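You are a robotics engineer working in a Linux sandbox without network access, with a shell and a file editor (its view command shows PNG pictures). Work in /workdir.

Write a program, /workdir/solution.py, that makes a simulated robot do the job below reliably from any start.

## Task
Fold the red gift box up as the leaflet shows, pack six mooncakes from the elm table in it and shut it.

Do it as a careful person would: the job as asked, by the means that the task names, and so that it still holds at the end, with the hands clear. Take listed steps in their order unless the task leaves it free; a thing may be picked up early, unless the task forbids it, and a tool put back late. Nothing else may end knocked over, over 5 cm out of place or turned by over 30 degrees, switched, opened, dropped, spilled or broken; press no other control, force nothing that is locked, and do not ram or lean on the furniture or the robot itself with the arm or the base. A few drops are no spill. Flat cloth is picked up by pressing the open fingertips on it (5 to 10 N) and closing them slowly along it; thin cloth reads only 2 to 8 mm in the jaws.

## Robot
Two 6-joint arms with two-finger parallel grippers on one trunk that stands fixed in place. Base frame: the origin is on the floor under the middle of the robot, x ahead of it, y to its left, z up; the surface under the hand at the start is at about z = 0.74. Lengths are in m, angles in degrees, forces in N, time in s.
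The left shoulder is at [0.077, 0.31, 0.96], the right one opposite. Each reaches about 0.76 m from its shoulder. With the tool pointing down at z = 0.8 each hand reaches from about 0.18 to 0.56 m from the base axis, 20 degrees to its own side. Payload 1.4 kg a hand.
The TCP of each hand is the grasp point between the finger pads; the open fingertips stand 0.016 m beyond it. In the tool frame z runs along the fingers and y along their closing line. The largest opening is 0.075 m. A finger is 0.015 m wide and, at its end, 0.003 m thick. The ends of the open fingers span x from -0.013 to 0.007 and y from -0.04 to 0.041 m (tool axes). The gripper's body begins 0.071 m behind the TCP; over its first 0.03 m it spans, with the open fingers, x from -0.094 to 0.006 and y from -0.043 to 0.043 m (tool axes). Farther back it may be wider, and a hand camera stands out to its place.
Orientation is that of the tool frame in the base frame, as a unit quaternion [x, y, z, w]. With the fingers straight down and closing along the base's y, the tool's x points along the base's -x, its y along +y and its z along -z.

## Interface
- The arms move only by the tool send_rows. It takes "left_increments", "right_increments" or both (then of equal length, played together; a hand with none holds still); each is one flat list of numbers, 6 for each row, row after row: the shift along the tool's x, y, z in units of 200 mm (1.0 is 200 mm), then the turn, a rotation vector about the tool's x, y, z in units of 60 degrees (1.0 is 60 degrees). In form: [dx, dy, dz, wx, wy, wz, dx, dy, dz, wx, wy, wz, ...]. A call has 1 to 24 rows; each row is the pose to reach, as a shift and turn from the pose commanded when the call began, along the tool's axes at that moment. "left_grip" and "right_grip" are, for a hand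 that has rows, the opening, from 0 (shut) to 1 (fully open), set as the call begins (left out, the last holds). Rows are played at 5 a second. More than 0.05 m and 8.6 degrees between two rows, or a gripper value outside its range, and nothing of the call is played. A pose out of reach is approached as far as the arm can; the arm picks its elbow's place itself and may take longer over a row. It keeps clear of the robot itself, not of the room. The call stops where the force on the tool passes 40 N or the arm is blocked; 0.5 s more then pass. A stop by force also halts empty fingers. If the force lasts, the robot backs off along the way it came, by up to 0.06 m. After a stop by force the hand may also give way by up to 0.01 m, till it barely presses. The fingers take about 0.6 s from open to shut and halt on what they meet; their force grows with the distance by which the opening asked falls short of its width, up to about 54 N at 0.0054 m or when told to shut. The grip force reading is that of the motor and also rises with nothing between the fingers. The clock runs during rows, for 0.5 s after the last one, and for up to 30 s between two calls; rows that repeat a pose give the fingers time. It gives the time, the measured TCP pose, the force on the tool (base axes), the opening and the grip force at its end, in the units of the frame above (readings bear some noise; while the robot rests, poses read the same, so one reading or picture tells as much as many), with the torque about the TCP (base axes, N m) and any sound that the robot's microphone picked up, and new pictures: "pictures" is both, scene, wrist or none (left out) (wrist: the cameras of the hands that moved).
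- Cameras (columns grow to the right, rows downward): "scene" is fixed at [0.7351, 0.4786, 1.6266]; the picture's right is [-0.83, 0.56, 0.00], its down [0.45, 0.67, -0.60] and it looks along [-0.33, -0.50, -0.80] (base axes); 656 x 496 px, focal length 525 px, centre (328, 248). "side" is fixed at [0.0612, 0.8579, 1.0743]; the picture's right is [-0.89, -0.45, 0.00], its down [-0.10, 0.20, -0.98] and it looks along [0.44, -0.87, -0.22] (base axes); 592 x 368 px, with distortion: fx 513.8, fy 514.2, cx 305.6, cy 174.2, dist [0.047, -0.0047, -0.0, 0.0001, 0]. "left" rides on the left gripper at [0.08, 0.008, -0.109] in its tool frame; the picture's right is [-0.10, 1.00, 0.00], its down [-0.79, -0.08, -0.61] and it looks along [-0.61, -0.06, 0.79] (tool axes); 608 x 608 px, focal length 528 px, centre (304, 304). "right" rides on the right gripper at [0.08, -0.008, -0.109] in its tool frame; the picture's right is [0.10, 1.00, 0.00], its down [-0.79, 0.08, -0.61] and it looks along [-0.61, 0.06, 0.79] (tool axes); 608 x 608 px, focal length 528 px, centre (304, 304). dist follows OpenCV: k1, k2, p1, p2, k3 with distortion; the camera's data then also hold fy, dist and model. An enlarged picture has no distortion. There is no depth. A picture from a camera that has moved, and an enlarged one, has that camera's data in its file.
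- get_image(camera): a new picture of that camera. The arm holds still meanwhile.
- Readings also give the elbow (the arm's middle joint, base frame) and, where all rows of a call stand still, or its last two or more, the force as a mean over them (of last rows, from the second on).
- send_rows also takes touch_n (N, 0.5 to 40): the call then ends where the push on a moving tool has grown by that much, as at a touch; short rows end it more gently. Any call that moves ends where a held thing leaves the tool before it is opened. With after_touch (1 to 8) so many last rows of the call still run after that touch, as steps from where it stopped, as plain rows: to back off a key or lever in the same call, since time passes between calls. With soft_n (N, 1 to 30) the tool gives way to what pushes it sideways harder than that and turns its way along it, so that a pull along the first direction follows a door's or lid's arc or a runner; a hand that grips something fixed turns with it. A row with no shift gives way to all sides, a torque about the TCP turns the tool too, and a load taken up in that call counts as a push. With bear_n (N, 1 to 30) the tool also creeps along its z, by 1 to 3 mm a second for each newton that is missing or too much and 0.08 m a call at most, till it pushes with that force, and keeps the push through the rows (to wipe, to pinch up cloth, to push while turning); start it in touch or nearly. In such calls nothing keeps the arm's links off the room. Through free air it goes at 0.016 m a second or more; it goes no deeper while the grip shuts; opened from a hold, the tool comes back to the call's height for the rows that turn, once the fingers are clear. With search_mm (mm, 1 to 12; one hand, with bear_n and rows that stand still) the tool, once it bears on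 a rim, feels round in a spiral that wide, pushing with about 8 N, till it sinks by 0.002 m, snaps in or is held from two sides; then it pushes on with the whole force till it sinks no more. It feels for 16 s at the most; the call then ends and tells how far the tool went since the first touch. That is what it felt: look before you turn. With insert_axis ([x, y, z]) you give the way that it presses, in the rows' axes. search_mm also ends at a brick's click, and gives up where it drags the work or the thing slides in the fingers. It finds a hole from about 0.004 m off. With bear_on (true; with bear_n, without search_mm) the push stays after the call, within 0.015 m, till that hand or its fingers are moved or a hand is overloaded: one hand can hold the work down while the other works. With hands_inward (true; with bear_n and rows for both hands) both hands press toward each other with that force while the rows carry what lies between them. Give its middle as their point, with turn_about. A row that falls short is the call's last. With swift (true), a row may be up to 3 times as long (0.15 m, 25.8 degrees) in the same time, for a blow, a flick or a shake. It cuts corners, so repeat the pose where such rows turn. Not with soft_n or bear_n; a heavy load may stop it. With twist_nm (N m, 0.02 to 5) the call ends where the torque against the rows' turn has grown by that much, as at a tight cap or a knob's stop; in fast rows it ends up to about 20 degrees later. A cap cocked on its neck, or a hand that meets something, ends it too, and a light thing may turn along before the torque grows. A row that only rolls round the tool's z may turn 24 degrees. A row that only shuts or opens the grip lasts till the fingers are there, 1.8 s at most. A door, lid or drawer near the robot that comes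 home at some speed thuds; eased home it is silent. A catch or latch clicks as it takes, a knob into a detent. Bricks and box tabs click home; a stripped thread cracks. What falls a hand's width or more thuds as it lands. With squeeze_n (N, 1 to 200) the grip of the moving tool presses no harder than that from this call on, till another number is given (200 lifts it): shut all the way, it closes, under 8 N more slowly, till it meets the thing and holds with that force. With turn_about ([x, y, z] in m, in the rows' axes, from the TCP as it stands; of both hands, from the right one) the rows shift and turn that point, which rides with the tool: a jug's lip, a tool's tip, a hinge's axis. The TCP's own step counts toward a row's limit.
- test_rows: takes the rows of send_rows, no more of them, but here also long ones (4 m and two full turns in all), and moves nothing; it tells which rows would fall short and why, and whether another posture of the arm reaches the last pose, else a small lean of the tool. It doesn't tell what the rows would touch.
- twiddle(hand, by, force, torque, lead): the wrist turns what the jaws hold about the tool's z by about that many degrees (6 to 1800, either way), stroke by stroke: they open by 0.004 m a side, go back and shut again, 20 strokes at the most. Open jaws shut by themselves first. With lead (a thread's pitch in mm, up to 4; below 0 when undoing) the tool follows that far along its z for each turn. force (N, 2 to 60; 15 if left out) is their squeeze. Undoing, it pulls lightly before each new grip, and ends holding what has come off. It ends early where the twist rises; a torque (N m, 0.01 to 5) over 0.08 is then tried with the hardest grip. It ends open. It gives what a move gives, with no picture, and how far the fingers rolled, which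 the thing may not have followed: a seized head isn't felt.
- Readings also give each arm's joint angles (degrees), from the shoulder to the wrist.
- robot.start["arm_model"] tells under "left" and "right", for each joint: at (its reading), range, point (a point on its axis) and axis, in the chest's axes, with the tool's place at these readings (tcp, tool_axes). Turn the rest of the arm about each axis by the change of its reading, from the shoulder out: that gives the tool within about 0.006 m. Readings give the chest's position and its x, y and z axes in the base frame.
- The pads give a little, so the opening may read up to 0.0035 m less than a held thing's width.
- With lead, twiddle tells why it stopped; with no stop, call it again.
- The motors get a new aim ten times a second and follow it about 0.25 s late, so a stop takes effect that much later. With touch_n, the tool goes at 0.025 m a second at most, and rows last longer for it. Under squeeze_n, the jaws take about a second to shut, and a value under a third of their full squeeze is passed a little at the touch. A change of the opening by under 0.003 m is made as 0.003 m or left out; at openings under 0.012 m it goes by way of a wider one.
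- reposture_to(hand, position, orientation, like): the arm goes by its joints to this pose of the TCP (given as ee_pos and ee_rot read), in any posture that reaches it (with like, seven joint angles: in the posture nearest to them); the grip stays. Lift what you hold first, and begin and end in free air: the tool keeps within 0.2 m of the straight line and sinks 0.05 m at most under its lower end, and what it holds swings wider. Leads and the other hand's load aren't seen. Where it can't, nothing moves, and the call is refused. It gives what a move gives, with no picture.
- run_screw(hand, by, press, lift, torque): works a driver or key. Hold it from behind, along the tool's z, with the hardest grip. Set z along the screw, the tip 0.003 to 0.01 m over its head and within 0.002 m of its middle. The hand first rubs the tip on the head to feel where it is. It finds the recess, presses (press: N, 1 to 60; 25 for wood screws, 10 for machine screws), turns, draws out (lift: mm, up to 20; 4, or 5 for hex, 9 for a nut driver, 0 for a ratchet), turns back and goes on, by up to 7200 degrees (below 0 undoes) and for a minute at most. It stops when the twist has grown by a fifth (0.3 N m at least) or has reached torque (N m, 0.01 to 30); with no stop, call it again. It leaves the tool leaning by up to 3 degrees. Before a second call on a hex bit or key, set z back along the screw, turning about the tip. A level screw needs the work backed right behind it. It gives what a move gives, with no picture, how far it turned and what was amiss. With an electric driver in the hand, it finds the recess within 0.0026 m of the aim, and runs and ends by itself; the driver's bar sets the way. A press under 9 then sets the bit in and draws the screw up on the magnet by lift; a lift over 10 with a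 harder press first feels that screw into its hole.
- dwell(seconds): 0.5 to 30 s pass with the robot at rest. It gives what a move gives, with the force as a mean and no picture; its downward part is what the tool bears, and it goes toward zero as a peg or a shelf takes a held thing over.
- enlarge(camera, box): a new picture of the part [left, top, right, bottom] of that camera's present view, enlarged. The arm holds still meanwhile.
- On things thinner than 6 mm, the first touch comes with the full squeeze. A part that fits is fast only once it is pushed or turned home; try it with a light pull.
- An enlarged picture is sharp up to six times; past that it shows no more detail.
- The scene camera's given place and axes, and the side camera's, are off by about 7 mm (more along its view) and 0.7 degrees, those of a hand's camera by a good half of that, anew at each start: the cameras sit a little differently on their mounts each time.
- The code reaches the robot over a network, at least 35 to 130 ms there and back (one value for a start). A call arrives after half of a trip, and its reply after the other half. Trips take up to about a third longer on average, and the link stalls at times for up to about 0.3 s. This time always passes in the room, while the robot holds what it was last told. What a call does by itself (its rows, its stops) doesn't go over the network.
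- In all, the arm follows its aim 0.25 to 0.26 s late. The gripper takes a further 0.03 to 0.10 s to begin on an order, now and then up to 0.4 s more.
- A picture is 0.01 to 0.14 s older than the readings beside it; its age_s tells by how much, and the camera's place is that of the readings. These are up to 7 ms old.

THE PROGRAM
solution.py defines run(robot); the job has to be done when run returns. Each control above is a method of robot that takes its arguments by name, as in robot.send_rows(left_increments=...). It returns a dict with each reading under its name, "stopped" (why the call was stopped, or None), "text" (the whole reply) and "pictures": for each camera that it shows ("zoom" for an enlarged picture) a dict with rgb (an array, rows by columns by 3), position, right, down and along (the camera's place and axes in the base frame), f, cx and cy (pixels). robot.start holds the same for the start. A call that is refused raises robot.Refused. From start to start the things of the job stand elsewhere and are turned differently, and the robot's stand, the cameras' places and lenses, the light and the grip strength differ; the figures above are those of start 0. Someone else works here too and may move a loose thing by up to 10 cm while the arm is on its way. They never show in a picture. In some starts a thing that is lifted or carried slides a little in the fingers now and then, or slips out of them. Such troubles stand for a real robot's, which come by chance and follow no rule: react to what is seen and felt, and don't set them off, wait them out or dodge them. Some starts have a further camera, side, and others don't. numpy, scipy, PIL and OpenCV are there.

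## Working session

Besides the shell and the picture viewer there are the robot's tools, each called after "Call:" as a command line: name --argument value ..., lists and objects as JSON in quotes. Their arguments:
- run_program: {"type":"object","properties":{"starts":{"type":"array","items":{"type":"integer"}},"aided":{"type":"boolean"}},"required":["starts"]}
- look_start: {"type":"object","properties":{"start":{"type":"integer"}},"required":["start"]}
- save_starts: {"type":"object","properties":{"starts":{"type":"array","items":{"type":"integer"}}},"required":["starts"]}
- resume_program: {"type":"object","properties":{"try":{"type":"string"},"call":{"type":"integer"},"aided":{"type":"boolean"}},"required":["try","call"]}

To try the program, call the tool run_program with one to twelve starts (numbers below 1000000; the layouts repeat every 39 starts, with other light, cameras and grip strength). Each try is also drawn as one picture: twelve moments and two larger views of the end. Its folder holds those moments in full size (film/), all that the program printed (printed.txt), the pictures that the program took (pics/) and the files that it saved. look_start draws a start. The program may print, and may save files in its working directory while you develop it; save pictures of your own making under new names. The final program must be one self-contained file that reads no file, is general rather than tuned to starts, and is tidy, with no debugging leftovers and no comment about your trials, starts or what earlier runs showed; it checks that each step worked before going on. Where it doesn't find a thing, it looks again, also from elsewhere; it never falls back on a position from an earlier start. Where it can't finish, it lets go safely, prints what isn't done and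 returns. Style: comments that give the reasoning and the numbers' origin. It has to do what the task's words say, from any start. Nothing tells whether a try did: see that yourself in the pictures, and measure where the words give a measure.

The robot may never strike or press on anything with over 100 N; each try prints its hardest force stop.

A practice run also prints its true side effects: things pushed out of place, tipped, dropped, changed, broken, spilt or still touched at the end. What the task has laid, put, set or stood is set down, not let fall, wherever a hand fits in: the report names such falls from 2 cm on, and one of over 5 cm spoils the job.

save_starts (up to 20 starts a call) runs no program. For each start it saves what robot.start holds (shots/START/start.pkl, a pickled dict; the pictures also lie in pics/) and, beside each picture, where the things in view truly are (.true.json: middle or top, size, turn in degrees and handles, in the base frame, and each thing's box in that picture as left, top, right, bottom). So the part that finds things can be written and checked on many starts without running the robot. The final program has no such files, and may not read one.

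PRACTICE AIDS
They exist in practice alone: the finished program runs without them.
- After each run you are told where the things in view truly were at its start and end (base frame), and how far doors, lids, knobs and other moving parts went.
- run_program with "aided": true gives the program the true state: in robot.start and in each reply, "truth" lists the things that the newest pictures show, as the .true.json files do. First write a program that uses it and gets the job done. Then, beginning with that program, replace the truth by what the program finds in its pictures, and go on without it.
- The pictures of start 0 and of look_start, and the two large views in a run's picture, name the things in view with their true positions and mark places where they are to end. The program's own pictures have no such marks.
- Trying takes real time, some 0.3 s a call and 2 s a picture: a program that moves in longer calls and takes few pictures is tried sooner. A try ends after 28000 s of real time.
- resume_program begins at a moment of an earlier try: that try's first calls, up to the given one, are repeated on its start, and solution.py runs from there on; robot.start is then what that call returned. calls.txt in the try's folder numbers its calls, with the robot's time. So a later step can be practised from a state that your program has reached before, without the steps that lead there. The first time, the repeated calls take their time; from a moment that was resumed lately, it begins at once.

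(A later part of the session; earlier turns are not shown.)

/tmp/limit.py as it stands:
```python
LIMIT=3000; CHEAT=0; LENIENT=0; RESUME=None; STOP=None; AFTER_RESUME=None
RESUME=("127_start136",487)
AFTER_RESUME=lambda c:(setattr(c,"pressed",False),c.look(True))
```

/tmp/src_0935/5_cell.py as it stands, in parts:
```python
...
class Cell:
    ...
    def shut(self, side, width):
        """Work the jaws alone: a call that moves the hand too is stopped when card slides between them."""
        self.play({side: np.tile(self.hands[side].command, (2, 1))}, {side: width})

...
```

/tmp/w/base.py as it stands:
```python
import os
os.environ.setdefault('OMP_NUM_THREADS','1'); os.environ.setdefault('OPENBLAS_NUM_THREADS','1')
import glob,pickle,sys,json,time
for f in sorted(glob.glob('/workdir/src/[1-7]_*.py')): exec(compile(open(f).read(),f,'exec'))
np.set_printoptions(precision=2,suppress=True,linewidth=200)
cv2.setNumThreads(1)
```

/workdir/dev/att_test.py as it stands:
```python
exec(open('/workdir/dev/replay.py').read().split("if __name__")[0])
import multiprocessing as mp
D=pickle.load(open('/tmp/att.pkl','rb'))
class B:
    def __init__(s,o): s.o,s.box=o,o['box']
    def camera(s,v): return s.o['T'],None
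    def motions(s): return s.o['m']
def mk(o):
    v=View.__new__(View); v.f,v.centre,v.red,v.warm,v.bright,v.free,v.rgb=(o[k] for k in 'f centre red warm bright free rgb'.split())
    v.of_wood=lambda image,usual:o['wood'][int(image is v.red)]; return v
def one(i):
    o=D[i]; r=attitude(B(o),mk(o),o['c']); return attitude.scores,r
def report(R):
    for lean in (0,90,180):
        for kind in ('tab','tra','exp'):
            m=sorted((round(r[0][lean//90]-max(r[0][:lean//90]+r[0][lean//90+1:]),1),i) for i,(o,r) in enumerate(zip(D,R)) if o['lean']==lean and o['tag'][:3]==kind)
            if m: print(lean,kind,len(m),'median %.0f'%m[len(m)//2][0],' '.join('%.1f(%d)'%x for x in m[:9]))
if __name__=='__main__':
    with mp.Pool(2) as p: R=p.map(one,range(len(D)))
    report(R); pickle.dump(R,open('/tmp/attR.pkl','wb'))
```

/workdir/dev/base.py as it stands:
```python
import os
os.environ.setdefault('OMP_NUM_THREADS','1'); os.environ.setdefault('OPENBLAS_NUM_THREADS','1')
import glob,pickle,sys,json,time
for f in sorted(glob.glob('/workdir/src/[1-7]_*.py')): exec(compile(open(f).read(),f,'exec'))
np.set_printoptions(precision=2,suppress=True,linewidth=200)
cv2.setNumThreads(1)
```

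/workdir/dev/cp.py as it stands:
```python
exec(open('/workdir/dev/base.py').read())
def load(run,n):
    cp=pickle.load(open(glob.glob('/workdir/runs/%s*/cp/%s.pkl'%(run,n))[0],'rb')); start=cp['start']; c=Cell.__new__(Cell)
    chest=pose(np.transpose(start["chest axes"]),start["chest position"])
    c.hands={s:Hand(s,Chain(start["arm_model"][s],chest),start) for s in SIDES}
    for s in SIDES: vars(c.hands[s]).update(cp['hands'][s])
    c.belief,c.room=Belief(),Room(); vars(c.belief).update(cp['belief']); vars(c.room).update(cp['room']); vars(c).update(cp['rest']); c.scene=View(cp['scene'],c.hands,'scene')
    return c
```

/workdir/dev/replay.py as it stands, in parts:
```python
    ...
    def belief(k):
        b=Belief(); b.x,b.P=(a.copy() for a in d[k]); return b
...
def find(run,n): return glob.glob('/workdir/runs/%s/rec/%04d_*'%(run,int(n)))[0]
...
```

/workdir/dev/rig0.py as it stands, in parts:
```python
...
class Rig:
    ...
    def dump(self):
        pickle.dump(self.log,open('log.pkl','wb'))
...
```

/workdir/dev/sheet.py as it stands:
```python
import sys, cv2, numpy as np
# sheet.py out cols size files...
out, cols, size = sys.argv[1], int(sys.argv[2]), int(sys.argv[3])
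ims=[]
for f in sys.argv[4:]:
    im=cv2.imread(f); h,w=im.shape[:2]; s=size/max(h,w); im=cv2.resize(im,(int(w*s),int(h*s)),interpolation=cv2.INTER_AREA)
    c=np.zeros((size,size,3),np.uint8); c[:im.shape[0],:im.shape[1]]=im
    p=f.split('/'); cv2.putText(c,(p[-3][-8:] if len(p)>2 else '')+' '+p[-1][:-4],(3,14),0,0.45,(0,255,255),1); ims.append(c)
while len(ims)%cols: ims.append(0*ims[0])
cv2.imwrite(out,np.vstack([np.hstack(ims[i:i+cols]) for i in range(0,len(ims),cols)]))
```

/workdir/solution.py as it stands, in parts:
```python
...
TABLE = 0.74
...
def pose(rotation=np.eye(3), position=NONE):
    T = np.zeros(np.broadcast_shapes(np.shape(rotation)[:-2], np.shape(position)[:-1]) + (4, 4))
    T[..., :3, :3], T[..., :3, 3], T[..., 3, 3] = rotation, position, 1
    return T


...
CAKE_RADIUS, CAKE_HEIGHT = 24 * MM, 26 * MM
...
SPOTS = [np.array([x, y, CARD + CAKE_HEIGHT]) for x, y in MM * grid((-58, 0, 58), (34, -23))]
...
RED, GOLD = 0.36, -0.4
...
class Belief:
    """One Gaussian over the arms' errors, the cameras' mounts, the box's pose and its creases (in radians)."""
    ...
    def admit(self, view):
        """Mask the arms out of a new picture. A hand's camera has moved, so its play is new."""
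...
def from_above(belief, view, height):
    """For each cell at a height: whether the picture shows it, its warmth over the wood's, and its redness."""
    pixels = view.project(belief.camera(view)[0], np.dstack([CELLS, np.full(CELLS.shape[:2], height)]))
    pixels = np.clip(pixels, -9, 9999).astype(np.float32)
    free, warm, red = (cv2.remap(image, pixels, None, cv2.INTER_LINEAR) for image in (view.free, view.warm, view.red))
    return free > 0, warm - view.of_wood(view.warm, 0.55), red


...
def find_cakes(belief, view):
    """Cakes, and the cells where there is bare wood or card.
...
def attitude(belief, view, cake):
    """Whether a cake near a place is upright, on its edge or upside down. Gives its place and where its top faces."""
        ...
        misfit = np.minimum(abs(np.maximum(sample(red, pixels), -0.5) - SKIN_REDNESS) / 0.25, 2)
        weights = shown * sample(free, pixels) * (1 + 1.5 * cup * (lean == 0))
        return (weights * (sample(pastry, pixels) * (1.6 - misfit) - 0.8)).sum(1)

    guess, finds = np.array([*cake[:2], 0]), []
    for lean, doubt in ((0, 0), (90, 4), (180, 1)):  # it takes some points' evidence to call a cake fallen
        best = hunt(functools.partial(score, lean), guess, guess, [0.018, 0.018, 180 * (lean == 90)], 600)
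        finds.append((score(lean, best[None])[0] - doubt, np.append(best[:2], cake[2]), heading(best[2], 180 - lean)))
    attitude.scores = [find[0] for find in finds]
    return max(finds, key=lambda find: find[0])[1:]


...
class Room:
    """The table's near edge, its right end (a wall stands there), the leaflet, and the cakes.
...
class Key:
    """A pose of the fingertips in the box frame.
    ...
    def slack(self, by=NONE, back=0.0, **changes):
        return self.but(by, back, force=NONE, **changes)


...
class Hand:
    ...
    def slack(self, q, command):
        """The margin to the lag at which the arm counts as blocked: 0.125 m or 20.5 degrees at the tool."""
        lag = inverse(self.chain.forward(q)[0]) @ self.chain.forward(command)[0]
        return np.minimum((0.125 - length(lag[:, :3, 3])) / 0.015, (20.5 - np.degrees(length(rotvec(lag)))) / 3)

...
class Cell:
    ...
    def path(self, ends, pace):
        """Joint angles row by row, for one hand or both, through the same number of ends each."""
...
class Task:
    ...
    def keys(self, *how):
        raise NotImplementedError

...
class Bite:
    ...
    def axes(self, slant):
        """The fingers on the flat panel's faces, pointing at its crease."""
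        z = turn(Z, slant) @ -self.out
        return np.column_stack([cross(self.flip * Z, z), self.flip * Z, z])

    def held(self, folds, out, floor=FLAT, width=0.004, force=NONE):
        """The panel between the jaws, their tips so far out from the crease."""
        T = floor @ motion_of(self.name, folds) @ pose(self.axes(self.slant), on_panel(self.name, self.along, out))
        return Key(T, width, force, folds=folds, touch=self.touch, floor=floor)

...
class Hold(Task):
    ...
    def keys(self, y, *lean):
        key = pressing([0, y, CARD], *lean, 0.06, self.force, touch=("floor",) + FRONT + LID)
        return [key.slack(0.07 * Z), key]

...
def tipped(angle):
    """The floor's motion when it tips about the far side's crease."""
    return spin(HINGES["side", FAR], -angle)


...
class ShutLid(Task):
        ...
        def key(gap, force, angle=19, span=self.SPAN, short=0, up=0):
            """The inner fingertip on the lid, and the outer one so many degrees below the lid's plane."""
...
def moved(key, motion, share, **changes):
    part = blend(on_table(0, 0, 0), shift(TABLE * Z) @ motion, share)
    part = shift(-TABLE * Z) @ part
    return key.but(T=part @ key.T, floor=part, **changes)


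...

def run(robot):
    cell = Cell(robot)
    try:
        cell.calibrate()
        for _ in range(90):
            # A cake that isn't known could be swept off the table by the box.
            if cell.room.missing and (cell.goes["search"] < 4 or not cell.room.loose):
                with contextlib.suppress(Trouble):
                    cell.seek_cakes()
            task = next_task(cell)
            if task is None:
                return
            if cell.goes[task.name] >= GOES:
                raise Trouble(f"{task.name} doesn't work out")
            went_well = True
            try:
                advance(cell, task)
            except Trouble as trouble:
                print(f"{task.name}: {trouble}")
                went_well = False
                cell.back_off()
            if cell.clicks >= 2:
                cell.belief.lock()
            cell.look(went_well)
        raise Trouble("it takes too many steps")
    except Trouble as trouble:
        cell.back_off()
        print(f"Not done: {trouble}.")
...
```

Call:
resume_program --try "127_start136" --call 487 --aided true

```text
start 136: the program ran to its end; ended at 1140 s after 95 calls; force stops 0; side effects: none; picture: runs/133_start136/film.png
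truly, at the start (base frame, m): red gift box middle [0.465, 0.111, 0.741], turned 160.0 degrees; mooncake middle [0.265, 0.292, 0.753], turned -101.0 degrees; red gift box inside top [0.464, 0.109, 0.743], turned 160.0 degrees; mooncake middle [0.549, -0.234, 0.753], turned -10.0 degrees; mooncake middle [0.361, -0.233, 0.753], turned -94.0 degrees; mooncake middle [0.647, 0.256, 0.753], turned 3.0 degrees; mooncake middle [0.428, 0.348, 0.753], turned -44.0 degrees; mooncake middle [0.453, -0.266, 0.753], turned -17.0 degrees; red gift box right lid wing middle [0.3, -0.028, 0.741], turned to 0.0 degrees (shut 90.0, open 0.0); red gift box lid flap middle [0.373, -0.142, 0.741], turned to 0.0 degrees (shut 90.0, open 0.0); red gift box lid middle [0.402, -0.062, 0.741], turned to 0.0 degrees (shut 90.0, open 0.0); red gift box right back ear middle [0.323, 0.062, 0.741], turned to 0.0 degrees (shut 90.0, open 0.0); red gift box right side middle [0.355, 0.151, 0.741], turned to 0.0 degrees (shut 90.0, open 0.0); red gift box right front ear middle [0.388, 0.241, 0.741], turned to 0.0 degrees (shut 90.0, open 0.0); red gift box back wall middle [0.433, 0.022, 0.741], turned to -0.0 degrees (shut 90.0, open 0.0); red gift box left lid wing middle [0.502, -0.101, 0.741], turned to 0.0 degrees (shut 90.0, open 0.0)
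truly, at the end (base frame, m): red gift box middle [0.402, 0.095, 0.741], turned -172.0 degrees; mooncake middle [0.341, 0.109, 0.756], turned -114.0 degrees; red gift box inside top [0.402, 0.094, 0.743], turned -172.0 degrees; mooncake middle [0.463, 0.068, 0.756], turned -38.0 degrees; mooncake middle [0.459, 0.124, 0.756], turned -41.0 degrees; mooncake middle [0.411, 0.061, 0.756], turned -132.0 degrees; mooncake middle [0.4, 0.119, 0.756], turned -145.0 degrees; mooncake middle [0.351, 0.054, 0.756], turned 28.0 degrees; red gift box wall top middle [0.392, 0.166, 0.783], turned to 85.6 degrees (shut 90.0, open 0.0); red gift box right front ear middle [0.322, 0.156, 0.762], turned to 89.5 degrees (shut 90.0, open 0.0); red gift box front wall middle [0.392, 0.169, 0.762], turned to 89.3 degrees (shut 90.0, open 0.0); red gift box inner wall middle [0.393, 0.162, 0.763], turned to 93.4 degrees (shut 90.0, open 0.0); red gift box lid flap middle [0.393, 0.159, 0.76], turned to 87.8 degrees (shut 90.0, open 0.0); red gift box lid middle [0.402, 0.091, 0.779], turned to 92.5 degrees (shut 90.0, open 0.0); red gift box right lid wing middle [0.31, 0.08, 0.764], turned to 87.3 degrees (shut 90.0, open 0.0); red gift box right side middle [0.306, 0.082, 0.762], turned to 89.3 degrees (shut 90.0, open 0.0)
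truly, parts that move: red gift box right lid wing turns from 90 (shut) to 0 (open) degrees: 0 at the start, 0 to 148.1 on the way, 87.3 at the end; red gift box lid flap turns from 90 (shut) to 0 (open) degrees: 0 at the start, 0 to 120.2 on the way, 87.8 at the end; red gift box lid turns from 90 (shut) to 0 (open) degrees: 0 at the start, -1.5 to 92.5 on the way, 92.5 at the end; red gift box right back ear turns from 90 (shut) to 0 (open) degrees: 0 at the start, -19.1 to 146.6 on the way, 89.9 at the end; red gift box right side turns from 90 (shut) to 0 (open) degrees: 0 at the start, 0 to 144.3 on the way, 89.3 at the end; red gift box right front ear turns from 90 (shut) to 0 (open) degrees: 0 at the start, -18.6 to 147.2 on the way, 89.5 at the end; red gift box back wall turns from 90 (shut) to 0 (open) degrees: -0 at the start, -6.1 to 90.9 on the way, 90.5 at the end; red gift box left lid wing turns from 90 (shut) to 0 (open) degrees: 0 at the start, -0.8 to 149.1 on the way, 88.6 at the end
```

```bash
cd /workdir; cut -c1-190 runs/133_start136/out.txt; cat runs/133_start136/printed.txt; ls runs/133_start136/pics/*zoom.png | tr '\n' ' '; python3 dev/sheet.py view/a.png 3 430 $(ls runs/133_start136/pics/*zoom.png)
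```

```text
  look@490 t=0 v3 1.4s B(0.420,0.060,172) fr89 ri84 in95 li5 fl70 sN89 sF89 feN90 feF90 beN87 beF87 wN89 wF89 | err(9,8,-0.3) ri-4 in+4  cakes 1+5
c6@490 0.76 left (18, 165) (18, 135) [351. -64.]->[366.  91.] [real 957 cpu 4]
RightCake@492 0.71 right (50, 285) (-22, 165, (108.00328096073488)) [358. -76.]->[ 358. -270.] [real 967 cpu 10]
  look@505 t=976 v3 1.4s B(0.420,0.060,172) fr89 ri84 in95 ba5 li7 fl71 sN89 sF89 feN90 feF90 beN87 beF87 wN85 wF89 | err(9,8,-0.4) ri-4 in+4  cakes 1+5
c6@505 0.54 right (18, 105) (18, 135) [ 358. -270.]->[366.  91.] [real 999 cpu 15]
RightCake@507 0.95 right (20, (165.96219720573782)) (-35, 150, (34.99819360272449)) [ 360. -280.]->[ 358. -240.] [real 1010 cpu 20]
  look@520 t=1012 v3 1.3s B(0.420,0.060,172) fr89 ri84 in95 ba5 li7 fl71 sN89 sF89 feN90 feF90 beN87 beF87 wN85 wF89 | err(9,8,-0.4) ri-4 in+4  cakes 1+5
c6@520 0.58 right (8, 120) (8, 210) [ 358. -240.]->[366.  91.] [real 1037 cpu 24]
  look@535 t=1043 v3 1.3s B(0.420,0.060,171) fr89 ri84 in95 ba5 li7 fl71 sN89 sF89 feN90 feF90 beN87 beF87 wN85 wF89 | err(9,7,-0.5) ri-4 in+4  cakes 0+6
Carry@535 1.03 left ('front', 0, 0, -1)  -> (0.39,0.09,188) [real 1067 cpu 29]
  look@546 t=1061 v3 0.8s B(0.392,0.088,188) fr89 ri84 in95 ba5 li7 fl71 sN89 sF89 feN90 feF90 beN87 beF87 wN85 wF89 | err(10,4,-0.3) ri-4 in+4  cakes 0+6
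ShutLid@546 0.58 left (0, -1) (55, -35, 1)  [real 1088 cpu 31]
  look@573 t=1121 v3 0.9s B(0.392,0.090,188) fr89 ri86 in93 ba90 li92 fl88 sN89 sF89 feN90 feF90 beN90 beF89 wN87 wF89 | err(10,3,-0.4) ri-6 in+6 li+7  cakes 0+6
PressLid@573 1.05 left (0, 240)   [real 1167 cpu 32]
  look@582 t=1140 v3 0.9s B(0.392,0.091,188) fr89 ri86 in93 ba90 li92 fl88 sN89 sF89 feN90 feF90 beN90 beF89 wN87 wF89 | err(11,3,-0.5) ri-6 in+6 fl-6 li+6  cakes 0+6
END
[sim 1140 calls 582 real 1185 cpu 33 rss 339]
runs/133_start136/pics/541_zoom.png runs/133_start136/pics/556_zoom.png runs/133_start136/pics/572_zoom.png runs/133_start136/pics/587_zoom.png runs/133_start136/pics/599_zoom.png runs/133_start136/pics/627_zoom.png runs/133_start136/pics/636_zoom.png 
```

View /workdir/view/a.png

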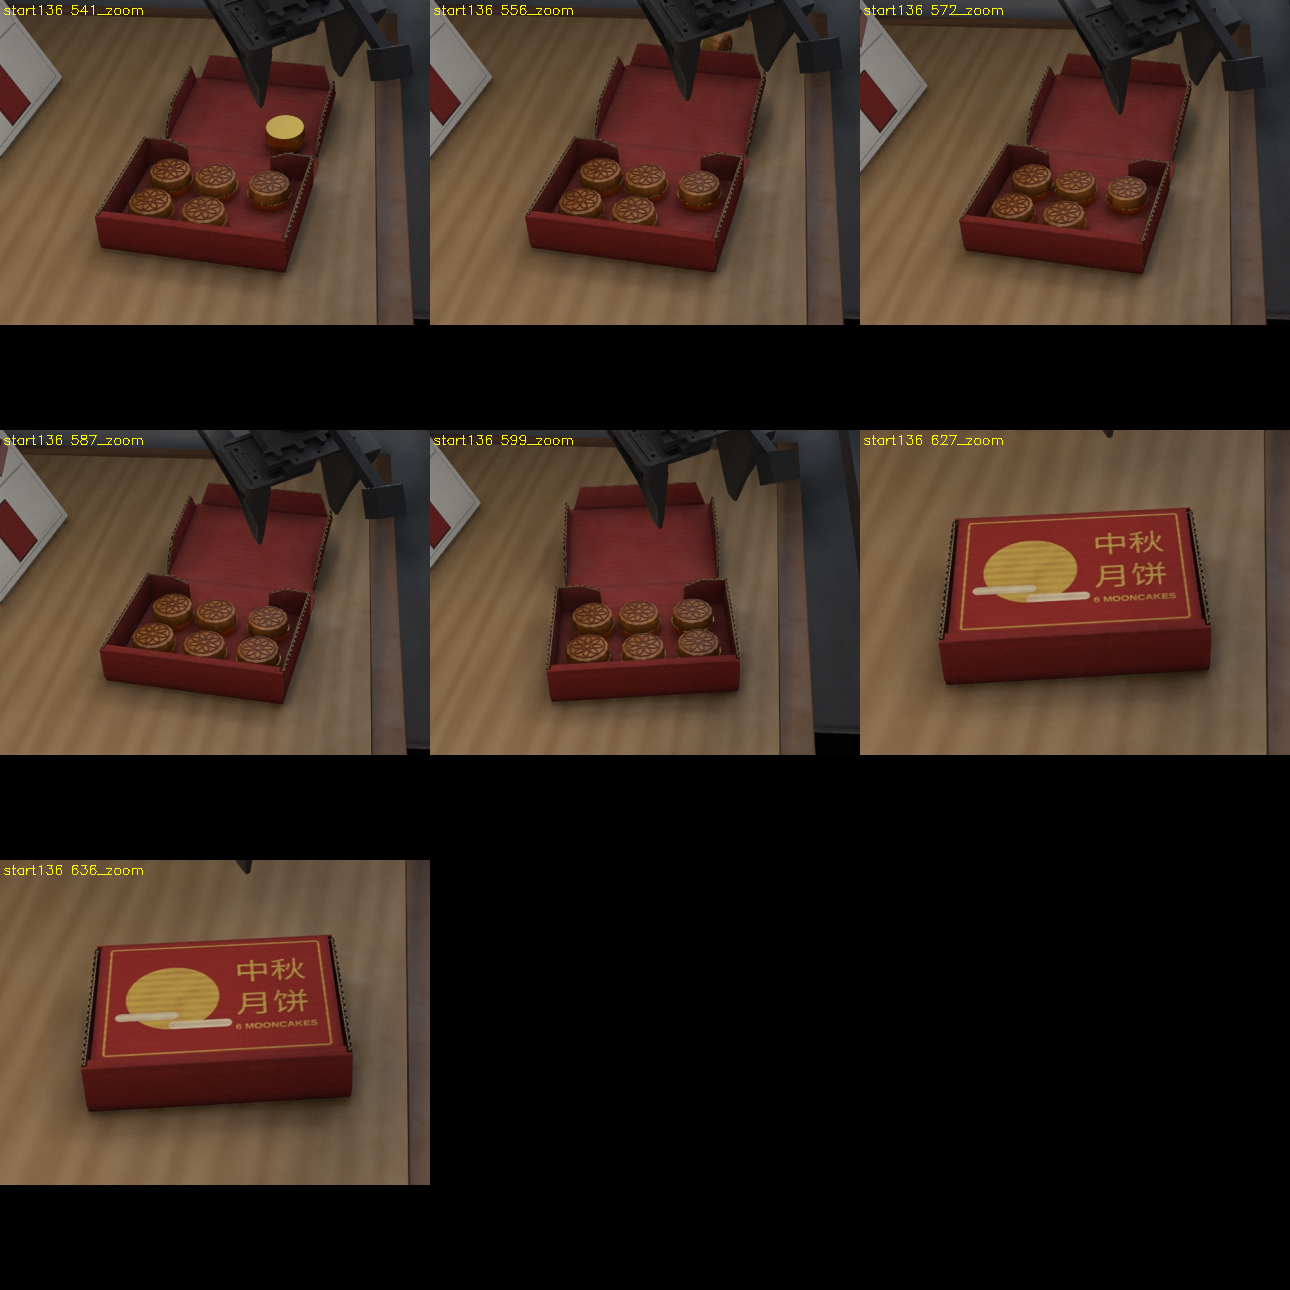

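```bash
cd /workdir; python3 - <<'E'
import sys; sys.path.insert(0,'/workdir/dev'); from ed import *
sub(4,"    attitude.scores = [find[0] for find in finds]\n","",1)
E
dev/mk.sh src/[1-7]_*.py; cat dev/mk.sh; python3 -m pyflakes solution.py 2>&1 | head; wc solution.py; awk 'length>128' solution.py | wc -l; grep -n -i "open(\|pickle\|debug\|truth\|trial\|run [0-9]\|start [0-9]\|TODO\|print(" solution.py; diff /tmp/solution_130.py solution.py | grep -c '^[<>]'; sed -n 1,45p solution.py; sed -n '/^def attitude/,/^def cell_of/p' solution.py; rm -rf /tmp/src_1810; cp -r src /tmp/src_1810; cp solution.py /tmp/solution_134.py
```

```text
#!/bin/bash
# usage: mk.sh file... ; concatenates into solution.py
cd /workdir; cat "$@" > solution.py; python3 -c "import ast;ast.parse(open('solution.py').read())"
python3.13: No module named pyflakes
  2833  18013 142809 solution.py
2
1448:            trial = copy.deepcopy(self.belief)
1449:            if trial.follow([trial.admit(view) for view in views], 12 if went_well else 3) > 0.5 - 0.04 * attempt:
1450:                self.belief = trial
1453:                    self.room.notice(trial, view)
1828:# The leaflet's steps. Each one says what it expects of the creases; the next look finds the truth.
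2824:                print(f"{task.name}: {trouble}")
2833:        print(f"Not done: {trouble}.")
218
"""Fold the red gift box as its leaflet shows, pack six mooncakes in it and shut it.

The cameras track a model of the carton (its pose and all its creases). The program looks, picks
the first step of the leaflet that isn't done, does it and looks again, so a step that failed or
came undone is simply done anew. Lengths are in m, angles in degrees and forces in N, unless a
name or a comment says otherwise.
"""
import collections
import contextlib
import copy
import functools
import itertools
import re

import cv2
import numpy as np
from scipy import ndimage
from scipy.spatial.distance import cdist
from scipy.spatial.transform import Rotation

X, Y, Z = np.eye(3)
NONE = np.zeros(3)
MM = 0.001
SIDES = ("left", "right")
TABLE = 0.74


class Trouble(Exception):
    """A step can't go on as planned."""


# ------------------------------------------------------------------------------------------------
# Geometry. Poses are 4 x 4 matrices; most helpers also take whole arrays of them.

def length(v):
    return np.sqrt((np.asarray(v) ** 2).sum(-1))


def unit(v):
    return np.asarray(v, float) / np.maximum(length(v), 1e-12)[..., None]


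def cross(a, b):
    a, b = np.asarray(a), np.asarray(b)
    return a[..., [1, 2, 0]] * b[..., [2, 0, 1]] - a[..., [2, 0, 1]] * b[..., [1, 2, 0]]
def attitude(belief, view, cake):
    """Whether a cake near a place is upright, on its edge or upside down. Gives its place and where its top faces."""
    camera, free = belief.camera(view)[0], view.free.copy()
    for motion, (*_, outline) in zip(belief.motions(), PANELS.values()):
        if np.prod(apply(inverse(motion), [camera[:3, 3], cake - 0.01 * Z])[:, 2]) < 0:
            corners = view.project(camera, apply(motion, np.insert(outline, 2, 0, 1)))
            cv2.fillPoly(free, [np.clip(corners, -9999, 9999).astype(np.int32)], 0)
    warm, red = view.warm - view.of_wood(view.warm, 0.55), view.red - view.of_wood(view.red, -0.05)
    place = apply(inverse(belief.box), cake)
    pastry = np.float32((view.red < RED) & ((warm > 0.15) | (red < -0.25) | in_tray(place)))
    # An upright cake shows its cup to any camera, and that counts most, unless the card's red light spoils its colour.
    cup = (SKIN_REDNESS < GOLD) * (not in_tray(place) and not on_open_lid(place))

    def score(lean, tries, _=None):
        """Each point that shows counts 0.8 if it has its colour, down to -1.2 if it has another part's."""
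        T = pose(turn(Z, tries[:, 2]) @ turn(Y, lean), np.insert(tries[:, :2], 2, TABLE + middle_height(lean), 1))
        points = spread(T, SKIN)
        pixels = view.project(camera, points)
        shown = np.maximum((rotate(T[:, None], SKIN_NORMALS) * unit(camera[:3, 3] - points)).sum(-1), 0)
        misfit = np.minimum(abs(np.maximum(sample(red, pixels), -0.5) - SKIN_REDNESS) / 0.25, 2)
        weights = shown * sample(free, pixels) * (1 + 1.5 * cup * (lean == 0))
        return (weights * (sample(pastry, pixels) * (1.6 - misfit) - 0.8)).sum(1)

    guess, finds = np.array([*cake[:2], 0]), []
    for lean, doubt in ((0, 0), (90, 4), (180, 1)):  # it takes some points' evidence to call a cake fallen
        best = hunt(functools.partial(score, lean), guess, guess, [0.018, 0.018, 180 * (lean == 90)], 600)
        finds.append((score(lean, best[None])[0] - doubt, np.append(best[:2], cake[2]), heading(best[2], 180 - lean)))
    return max(finds, key=lambda find: find[0])[1:]


def cell_of(point):
```

```bash
cd /workdir; (timeout 300 python3 dev/mock.py 15 2>&1 | tail -4 | cut -c1-400); python3 - <<'E'
import ast,builtins,collections
src=open('/workdir/solution.py').read(); t=ast.parse(src)
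defs=[n.name for n in ast.walk(t) if isinstance(n,(ast.FunctionDef,ast.ClassDef))]+[x.id for n in t.body if isinstance(n,ast.Assign) for tg in n.targets for x in ast.walk(tg) if isinstance(x,ast.Name)]
uses=collections.Counter([n.id for n in ast.walk(t) if isinstance(n,ast.Name) and isinstance(n.ctx,ast.Load)]+[n.attr for n in ast.walk(t) if isinstance(n,ast.Attribute)])
print('unused',[d for d in set(defs) if not uses[d] and not d.startswith('__')])
print('while loops',[n.lineno for n in ast.walk(t) if isinstance(n,ast.While)])
E
ls runs | grep -E "start2(1|2)[0-9]$"
```

```text
== 15 box [0.428, -0.104] 146.0 edge 0.26 end -0.59 leaflet x 0.69 6 cakes
   RaiseSides sN sF Carry beN beF Carry feN feF Carry CreaseRim RollFront Carry LiftLid Carry wF:0.4 Carry wN flap c1 c2 c3 c4 c5 c6 ShutLid PressLid
   sim 823 s, 333 calls, 123 pics, cpu 34
unused []
while loops []
```

```bash
cd /workdir; awk 'length>125 {print FILENAME": "FNR": "$0}' src/*.py; grep -n "    def back_off" -A32 src/5_cell.py; grep -n "    def call" -A22 src/5_cell.py; grep -n "self.name\b" src/*.py | head -20
```

```text
src/4_sight.py: 493:     (free, warm, red), (free_low, warm_low, red_low) = (from_above(belief, view, TABLE + h * CAKE_HEIGHT) for h in (0.85, 0.2))
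src/6_steps.py: 63:             keys.append(Key(pose(R @ self.axes(slant), tip), width, force, -self.flip * width / 2 * Y, folds, self.touch, floor))
src/6_steps.py: 229:                 + [bite.held({near: a, far: self.TIPPED}, 0.022, tipped(b)) for a, b in ((20, self.TIPPED), (50, 20), (80, 6))]
src/6_steps.py: 578:             for point, force in (((110, 85), 0), ((105, 27), 0), ((77, 27), 1), ((77, 27), 8), ((100, 32), 0), ((120, 90), 0))]
src/6_steps.py: 593:     together = [(np.s_[1:2], np.s_[:12]), (np.s_[2:6], np.s_[11:12]), (np.s_[5:6], np.s_[12:15]), (np.s_[6:14], np.s_[15:17])]
src/6_steps.py: 617:                 key(8, (0, -4), 9, 75, 1), key(5, (0, -7), 2, 75, 1), key(1, (0, -8), -4, 75, 1), key(1, (0, 0), -4, 75, 1, 60)]
src/6_steps.py: 716:         return [key.slack(0.05 * Z), key] + [moved(key, self.motion, u, force=pull) for u in (0.2, 0.6, 1)] + [end.slack(0.05 * Z)]
310:    def back_off(self):
311-        """After any trouble: take the push away, open the jaws, and draw the fingers out the way they point."""
312-        for hand in self.hands.values():
313-            hand.aim = hand.command
314-        for side in sorted(SIDES, key=lambda side: -self.tip(side)[2, 3]):
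315-            here = Key(self.tip(side))
316-            if here.T[2, 3] > 0.2:
317-                continue
318-            with contextlib.suppress(Trouble):
319-                self.do(side, here, grip=max(self.hands[side].width + 0.008, 0.024), squeeze_n=FULL_SQUEEZE, hold=2)
320-            for away in (here.but(back=0.06), here.but(0.06 * Z)):
321-                with contextlib.suppress(Trouble):
322-                    self.do(side, away)
323-                    self.hands[side].anchor()
324-                    break
325-
326-    # -- Looking
327-
328-    def picture(self, camera):
329-        return View(self.call("get_image", camera=camera)["pictures"][camera], self.hands, camera)
330-
331-    def close_up(self):
332-        """The scene camera's view of the carton and a hand's breadth around it."""
333-        camera = self.belief.camera(self.scene)[0]
334-        pixels = self.scene.project(camera, apply(self.belief.motions()[RIM_PANEL], RIM_AT))
335-        margin = 0.06 * self.scene.f / length(camera[:3, 3] - self.belief.box[:3, 3])
336-        box = np.r_[np.maximum(pixels.min(0) - margin, 0), np.minimum(pixels.max(0) + margin, self.scene.size)]
337-        if min(box[2:] - box[:2]) < 60:
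338-            return self.picture("scene")
339-        return View(self.call("enlarge", camera="scene", box=box.tolist())["pictures"]["zoom"], self.hands, "scene")
340-
341-    def gaze(self, side, position, target, roll=0):
342-        """The key with the fingertips at a place, and a target in the part of the picture that they leave free."""
118:    def call(self, name, **arguments):
119-        try:
120-            reply = getattr(self.robot, name)(**arguments)
121-        except self.robot.Refused as refusal:
122-            raise Trouble(f"the robot refused a call: {refusal}") from refusal
123-        for side, hand in self.hands.items():
124-            if f"{side}_ee_pos" in reply:
125-                hand.update(reply)
126-        self.clicks += str(reply.get("heard")).count("click")
127-        return reply
128-
129-    def wait(self, seconds):
130-        self.call("dwell", seconds=seconds)
131-
132-    # -- Between the box frame and the joints
133-
134-    def tip(self, side):
135-        """Where the fingertips truly are, in the box frame."""
136-        hand, belief = self.hands[side], self.belief
137-        T = hand.chain.forward(hand.q + belief.joint_errors(hand, hand.q))[0]
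138-        return inverse(belief.box) @ nudge(belief[side, "base"]) @ T @ TIP
139-
140-    def centres(self, side, q, width):
src/5_cell.py:485:        self.cell, self.name = cell, type(self).__name__
src/5_cell.py:525:        costs = costs + [0.25 * cell.tried[self.name, side, how] for how in hows]
src/6_steps.py:26:        self.name, self.along, self.slant, self.flip = name, along, slant, flip
src/6_steps.py:38:        T = floor @ motion_of(self.name, folds) @ pose(self.axes(self.slant), on_panel(self.name, self.along, out))
src/6_steps.py:42:        length_of_panel = PANEL_LENGTH[self.name if self.name in PANEL_LENGTH else self.name[0]]
src/6_steps.py:43:        return apply(floor @ motion_of(self.name, folds), on_panel(self.name, self.along, length_of_panel, -CARD / 2))
src/6_steps.py:69:        return self.held({self.name: 90}, 0).but(
src/6_steps.py:261:        self.cell, self.panel, self.name = cell, ("side", s), ("upright" if ears_in else "side", s)
src/6_steps.py:295:        over = motion_of(self.name, keys[5].folds)
src/6_steps.py:296:        farther = over @ spin(HINGES[self.name], self.lag) @ inverse(over)
src/6_steps.py:297:        cell.belief.expect({self.name: 0.58 * (keys[5].folds[self.name] + self.lag)})
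src/6_steps.py:310:        self.cell, self.name = cell, name
src/6_steps.py:318:        wall, rest = PANELS[self.name][0], self.folds[self.name]
src/6_steps.py:319:        bite = Bite(self.name, 0, -self.name[1] * PANELS[self.name][2][0] * (90 - lean), flip)
src/6_steps.py:324:            return bite.held({wall: self.folds[wall], self.name: angle}, out, width=width)
src/6_steps.py:499:        self.cell, self.name, self.helper = cell, name, Clamp(cell)
src/6_steps.py:502:        sign, rest = PANELS[self.name][2][1], self.folds
src/6_steps.py:503:        bite = Bite(self.name, sign * 0.036, -sign * slant, flip)
src/6_steps.py:506:            return bite.held({"back": rest["back"] + raised, "lid": rest["lid"], self.name: angle}, 0.018, width=width)
src/6_steps.py:508:        now, first = at(rest[self.name]).T, min(rest[self.name] + ahead, 100)
```

```bash
cd /workdir; python3 - <<'E'
import sys; sys.path.insert(0,'/workdir/dev'); from ed import *
sub(4,"""    (free, warm, red), (free_low, warm_low, red_low) = (from_above(belief, view, TABLE + h * CAKE_HEIGHT) for h in (0.85, 0.2))
""","""    free, warm, red = from_above(belief, view, TABLE + 0.85 * CAKE_HEIGHT)
    free_low, warm_low, red_low = from_above(belief, view, TABLE + 0.2 * CAKE_HEIGHT)
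""",1)
sub(6,"""            keys.append(Key(pose(R @ self.axes(slant), tip), width, force, -self.flip * width / 2 * Y, folds, self.touch, floor))
""","""            keys.append(Key(pose(R @ self.axes(slant), tip), width, force, -self.flip * width / 2 * Y,
                            folds, self.touch, floor))
""",1)
sub(6,"""                + [bite.held({near: a, far: self.TIPPED}, 0.022, tipped(b)) for a, b in ((20, self.TIPPED), (50, 20), (80, 6))]
""","""                + [bite.held({near: a, far: self.TIPPED}, 0.022, tipped(b))
                   for a, b in ((20, self.TIPPED), (50, 20), (80, 6))]
""",1)
sub(6,"""            for point, force in (((110, 85), 0), ((105, 27), 0), ((77, 27), 1), ((77, 27), 8), ((100, 32), 0), ((120, 90), 0))]
""","""            for point, force in (((110, 85), 0), ((105, 27), 0), ((77, 27), 1), ((77, 27), 8),
                                 ((100, 32), 0), ((120, 90), 0))]
""",1)
sub(6,"""    together = [(np.s_[1:2], np.s_[:12]), (np.s_[2:6], np.s_[11:12]), (np.s_[5:6], np.s_[12:15]), (np.s_[6:14], np.s_[15:17])]
""","""    together = [(np.s_[1:2], np.s_[:12]), (np.s_[2:6], np.s_[11:12]),
                (np.s_[5:6], np.s_[12:15]), (np.s_[6:14], np.s_[15:17])]
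""",1)
sub(6,"""                key(8, (0, -4), 9, 75, 1), key(5, (0, -7), 2, 75, 1), key(1, (0, -8), -4, 75, 1), key(1, (0, 0), -4, 75, 1, 60)]
""","""                key(8, (0, -4), 9, 75, 1), key(5, (0, -7), 2, 75, 1), key(1, (0, -8), -4, 75, 1),
                key(1, (0, 0), -4, 75, 1, 60)]
""",1)
sub(6,"""        return [key.slack(0.05 * Z), key] + [moved(key, self.motion, u, force=pull) for u in (0.2, 0.6, 1)] + [end.slack(0.05 * Z)]
""","""        return ([key.slack(0.05 * Z), key] + [moved(key, self.motion, u, force=pull) for u in (0.2, 0.6, 1)]
                + [end.slack(0.05 * Z)])
""",1)
sub(7,"""        print(f"Not done: {trouble}.")
""","""        print(f"Stopped: {trouble}. Not done: {', '.join(left_to_do(cell))}.")
""",1)
sub(7,"""def run(robot):
""","""def left_to_do(cell):
    unpacked = len(SPOTS) - len(cell.room.packed)
    parts = {"folding the box up": not cell.belief.locked, f"packing {unpacked} of the cakes": unpacked > 0,
             "shutting the box": True}
    return [part for part, undone in parts.items() if undone]


def run(robot):
""",1)
E
dev/mk.sh src/[1-7]_*.py; python3 - <<'E'
import ast
a,b=(ast.parse(open(f).read()) for f in ('/tmp/solution_134.py','/workdir/solution.py'))
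A={getattr(n,'name',None) or ast.dump(n):ast.dump(n) for n in a.body}; print([getattr(n,'name','?') for n in b.body if A.get(getattr(n,'name',None) or ast.dump(n))!=ast.dump(n)])
E
cat > /tmp/t3.py <<'E'
exec(open('/workdir/dev/replay.py').read().split("if __name__")[0]); rload=load
exec(open('/workdir/dev/cp.py').read().split('\n',1)[1])
c=load('127_start136',487); print(left_to_do(c)); c.belief,c.room=Belief(),Room(); print(left_to_do(c))
d,views,b0,b1,room=rload(find('132_start208',20))
print([len(find_cakes(b1,b1.admit(v))[0]) for v in views[:3]])
E
python3 /tmp/t3.py; (timeout 300 python3 dev/mock.py 20 2>&1 | tail -3 | cut -c1-300); cmp <(cat src/[1-7]_*.py) solution.py && cp solution.py /tmp/solution_134.py; rm -rf /tmp/src_1810; cp -r src /tmp/src_1810; grep -c "harness\|Dv\." solution.py
```

```text
['find_cakes', 'left_to_do', 'run']
['packing 1 of the cakes', 'shutting the box']
['folding the box up', 'packing 6 of the cakes', 'shutting the box']
[6, 2, 2]
== 20 box [0.531, 0.03] 147.0 edge 0.27 end -0.43 leaflet x 0.70 6 cakes
   Drag RaiseSides Carry sN sF Carry beN MoveCake Carry beF feN feF CreaseRim Carry RollFront Carry LiftLid Carry wF Carry wN Carry flap c1 c2 c3 c4 c5 MoveCake c6 ShutLid PressLid
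   sim 894 s, 373 calls, 141 pics, cpu 56
0
```

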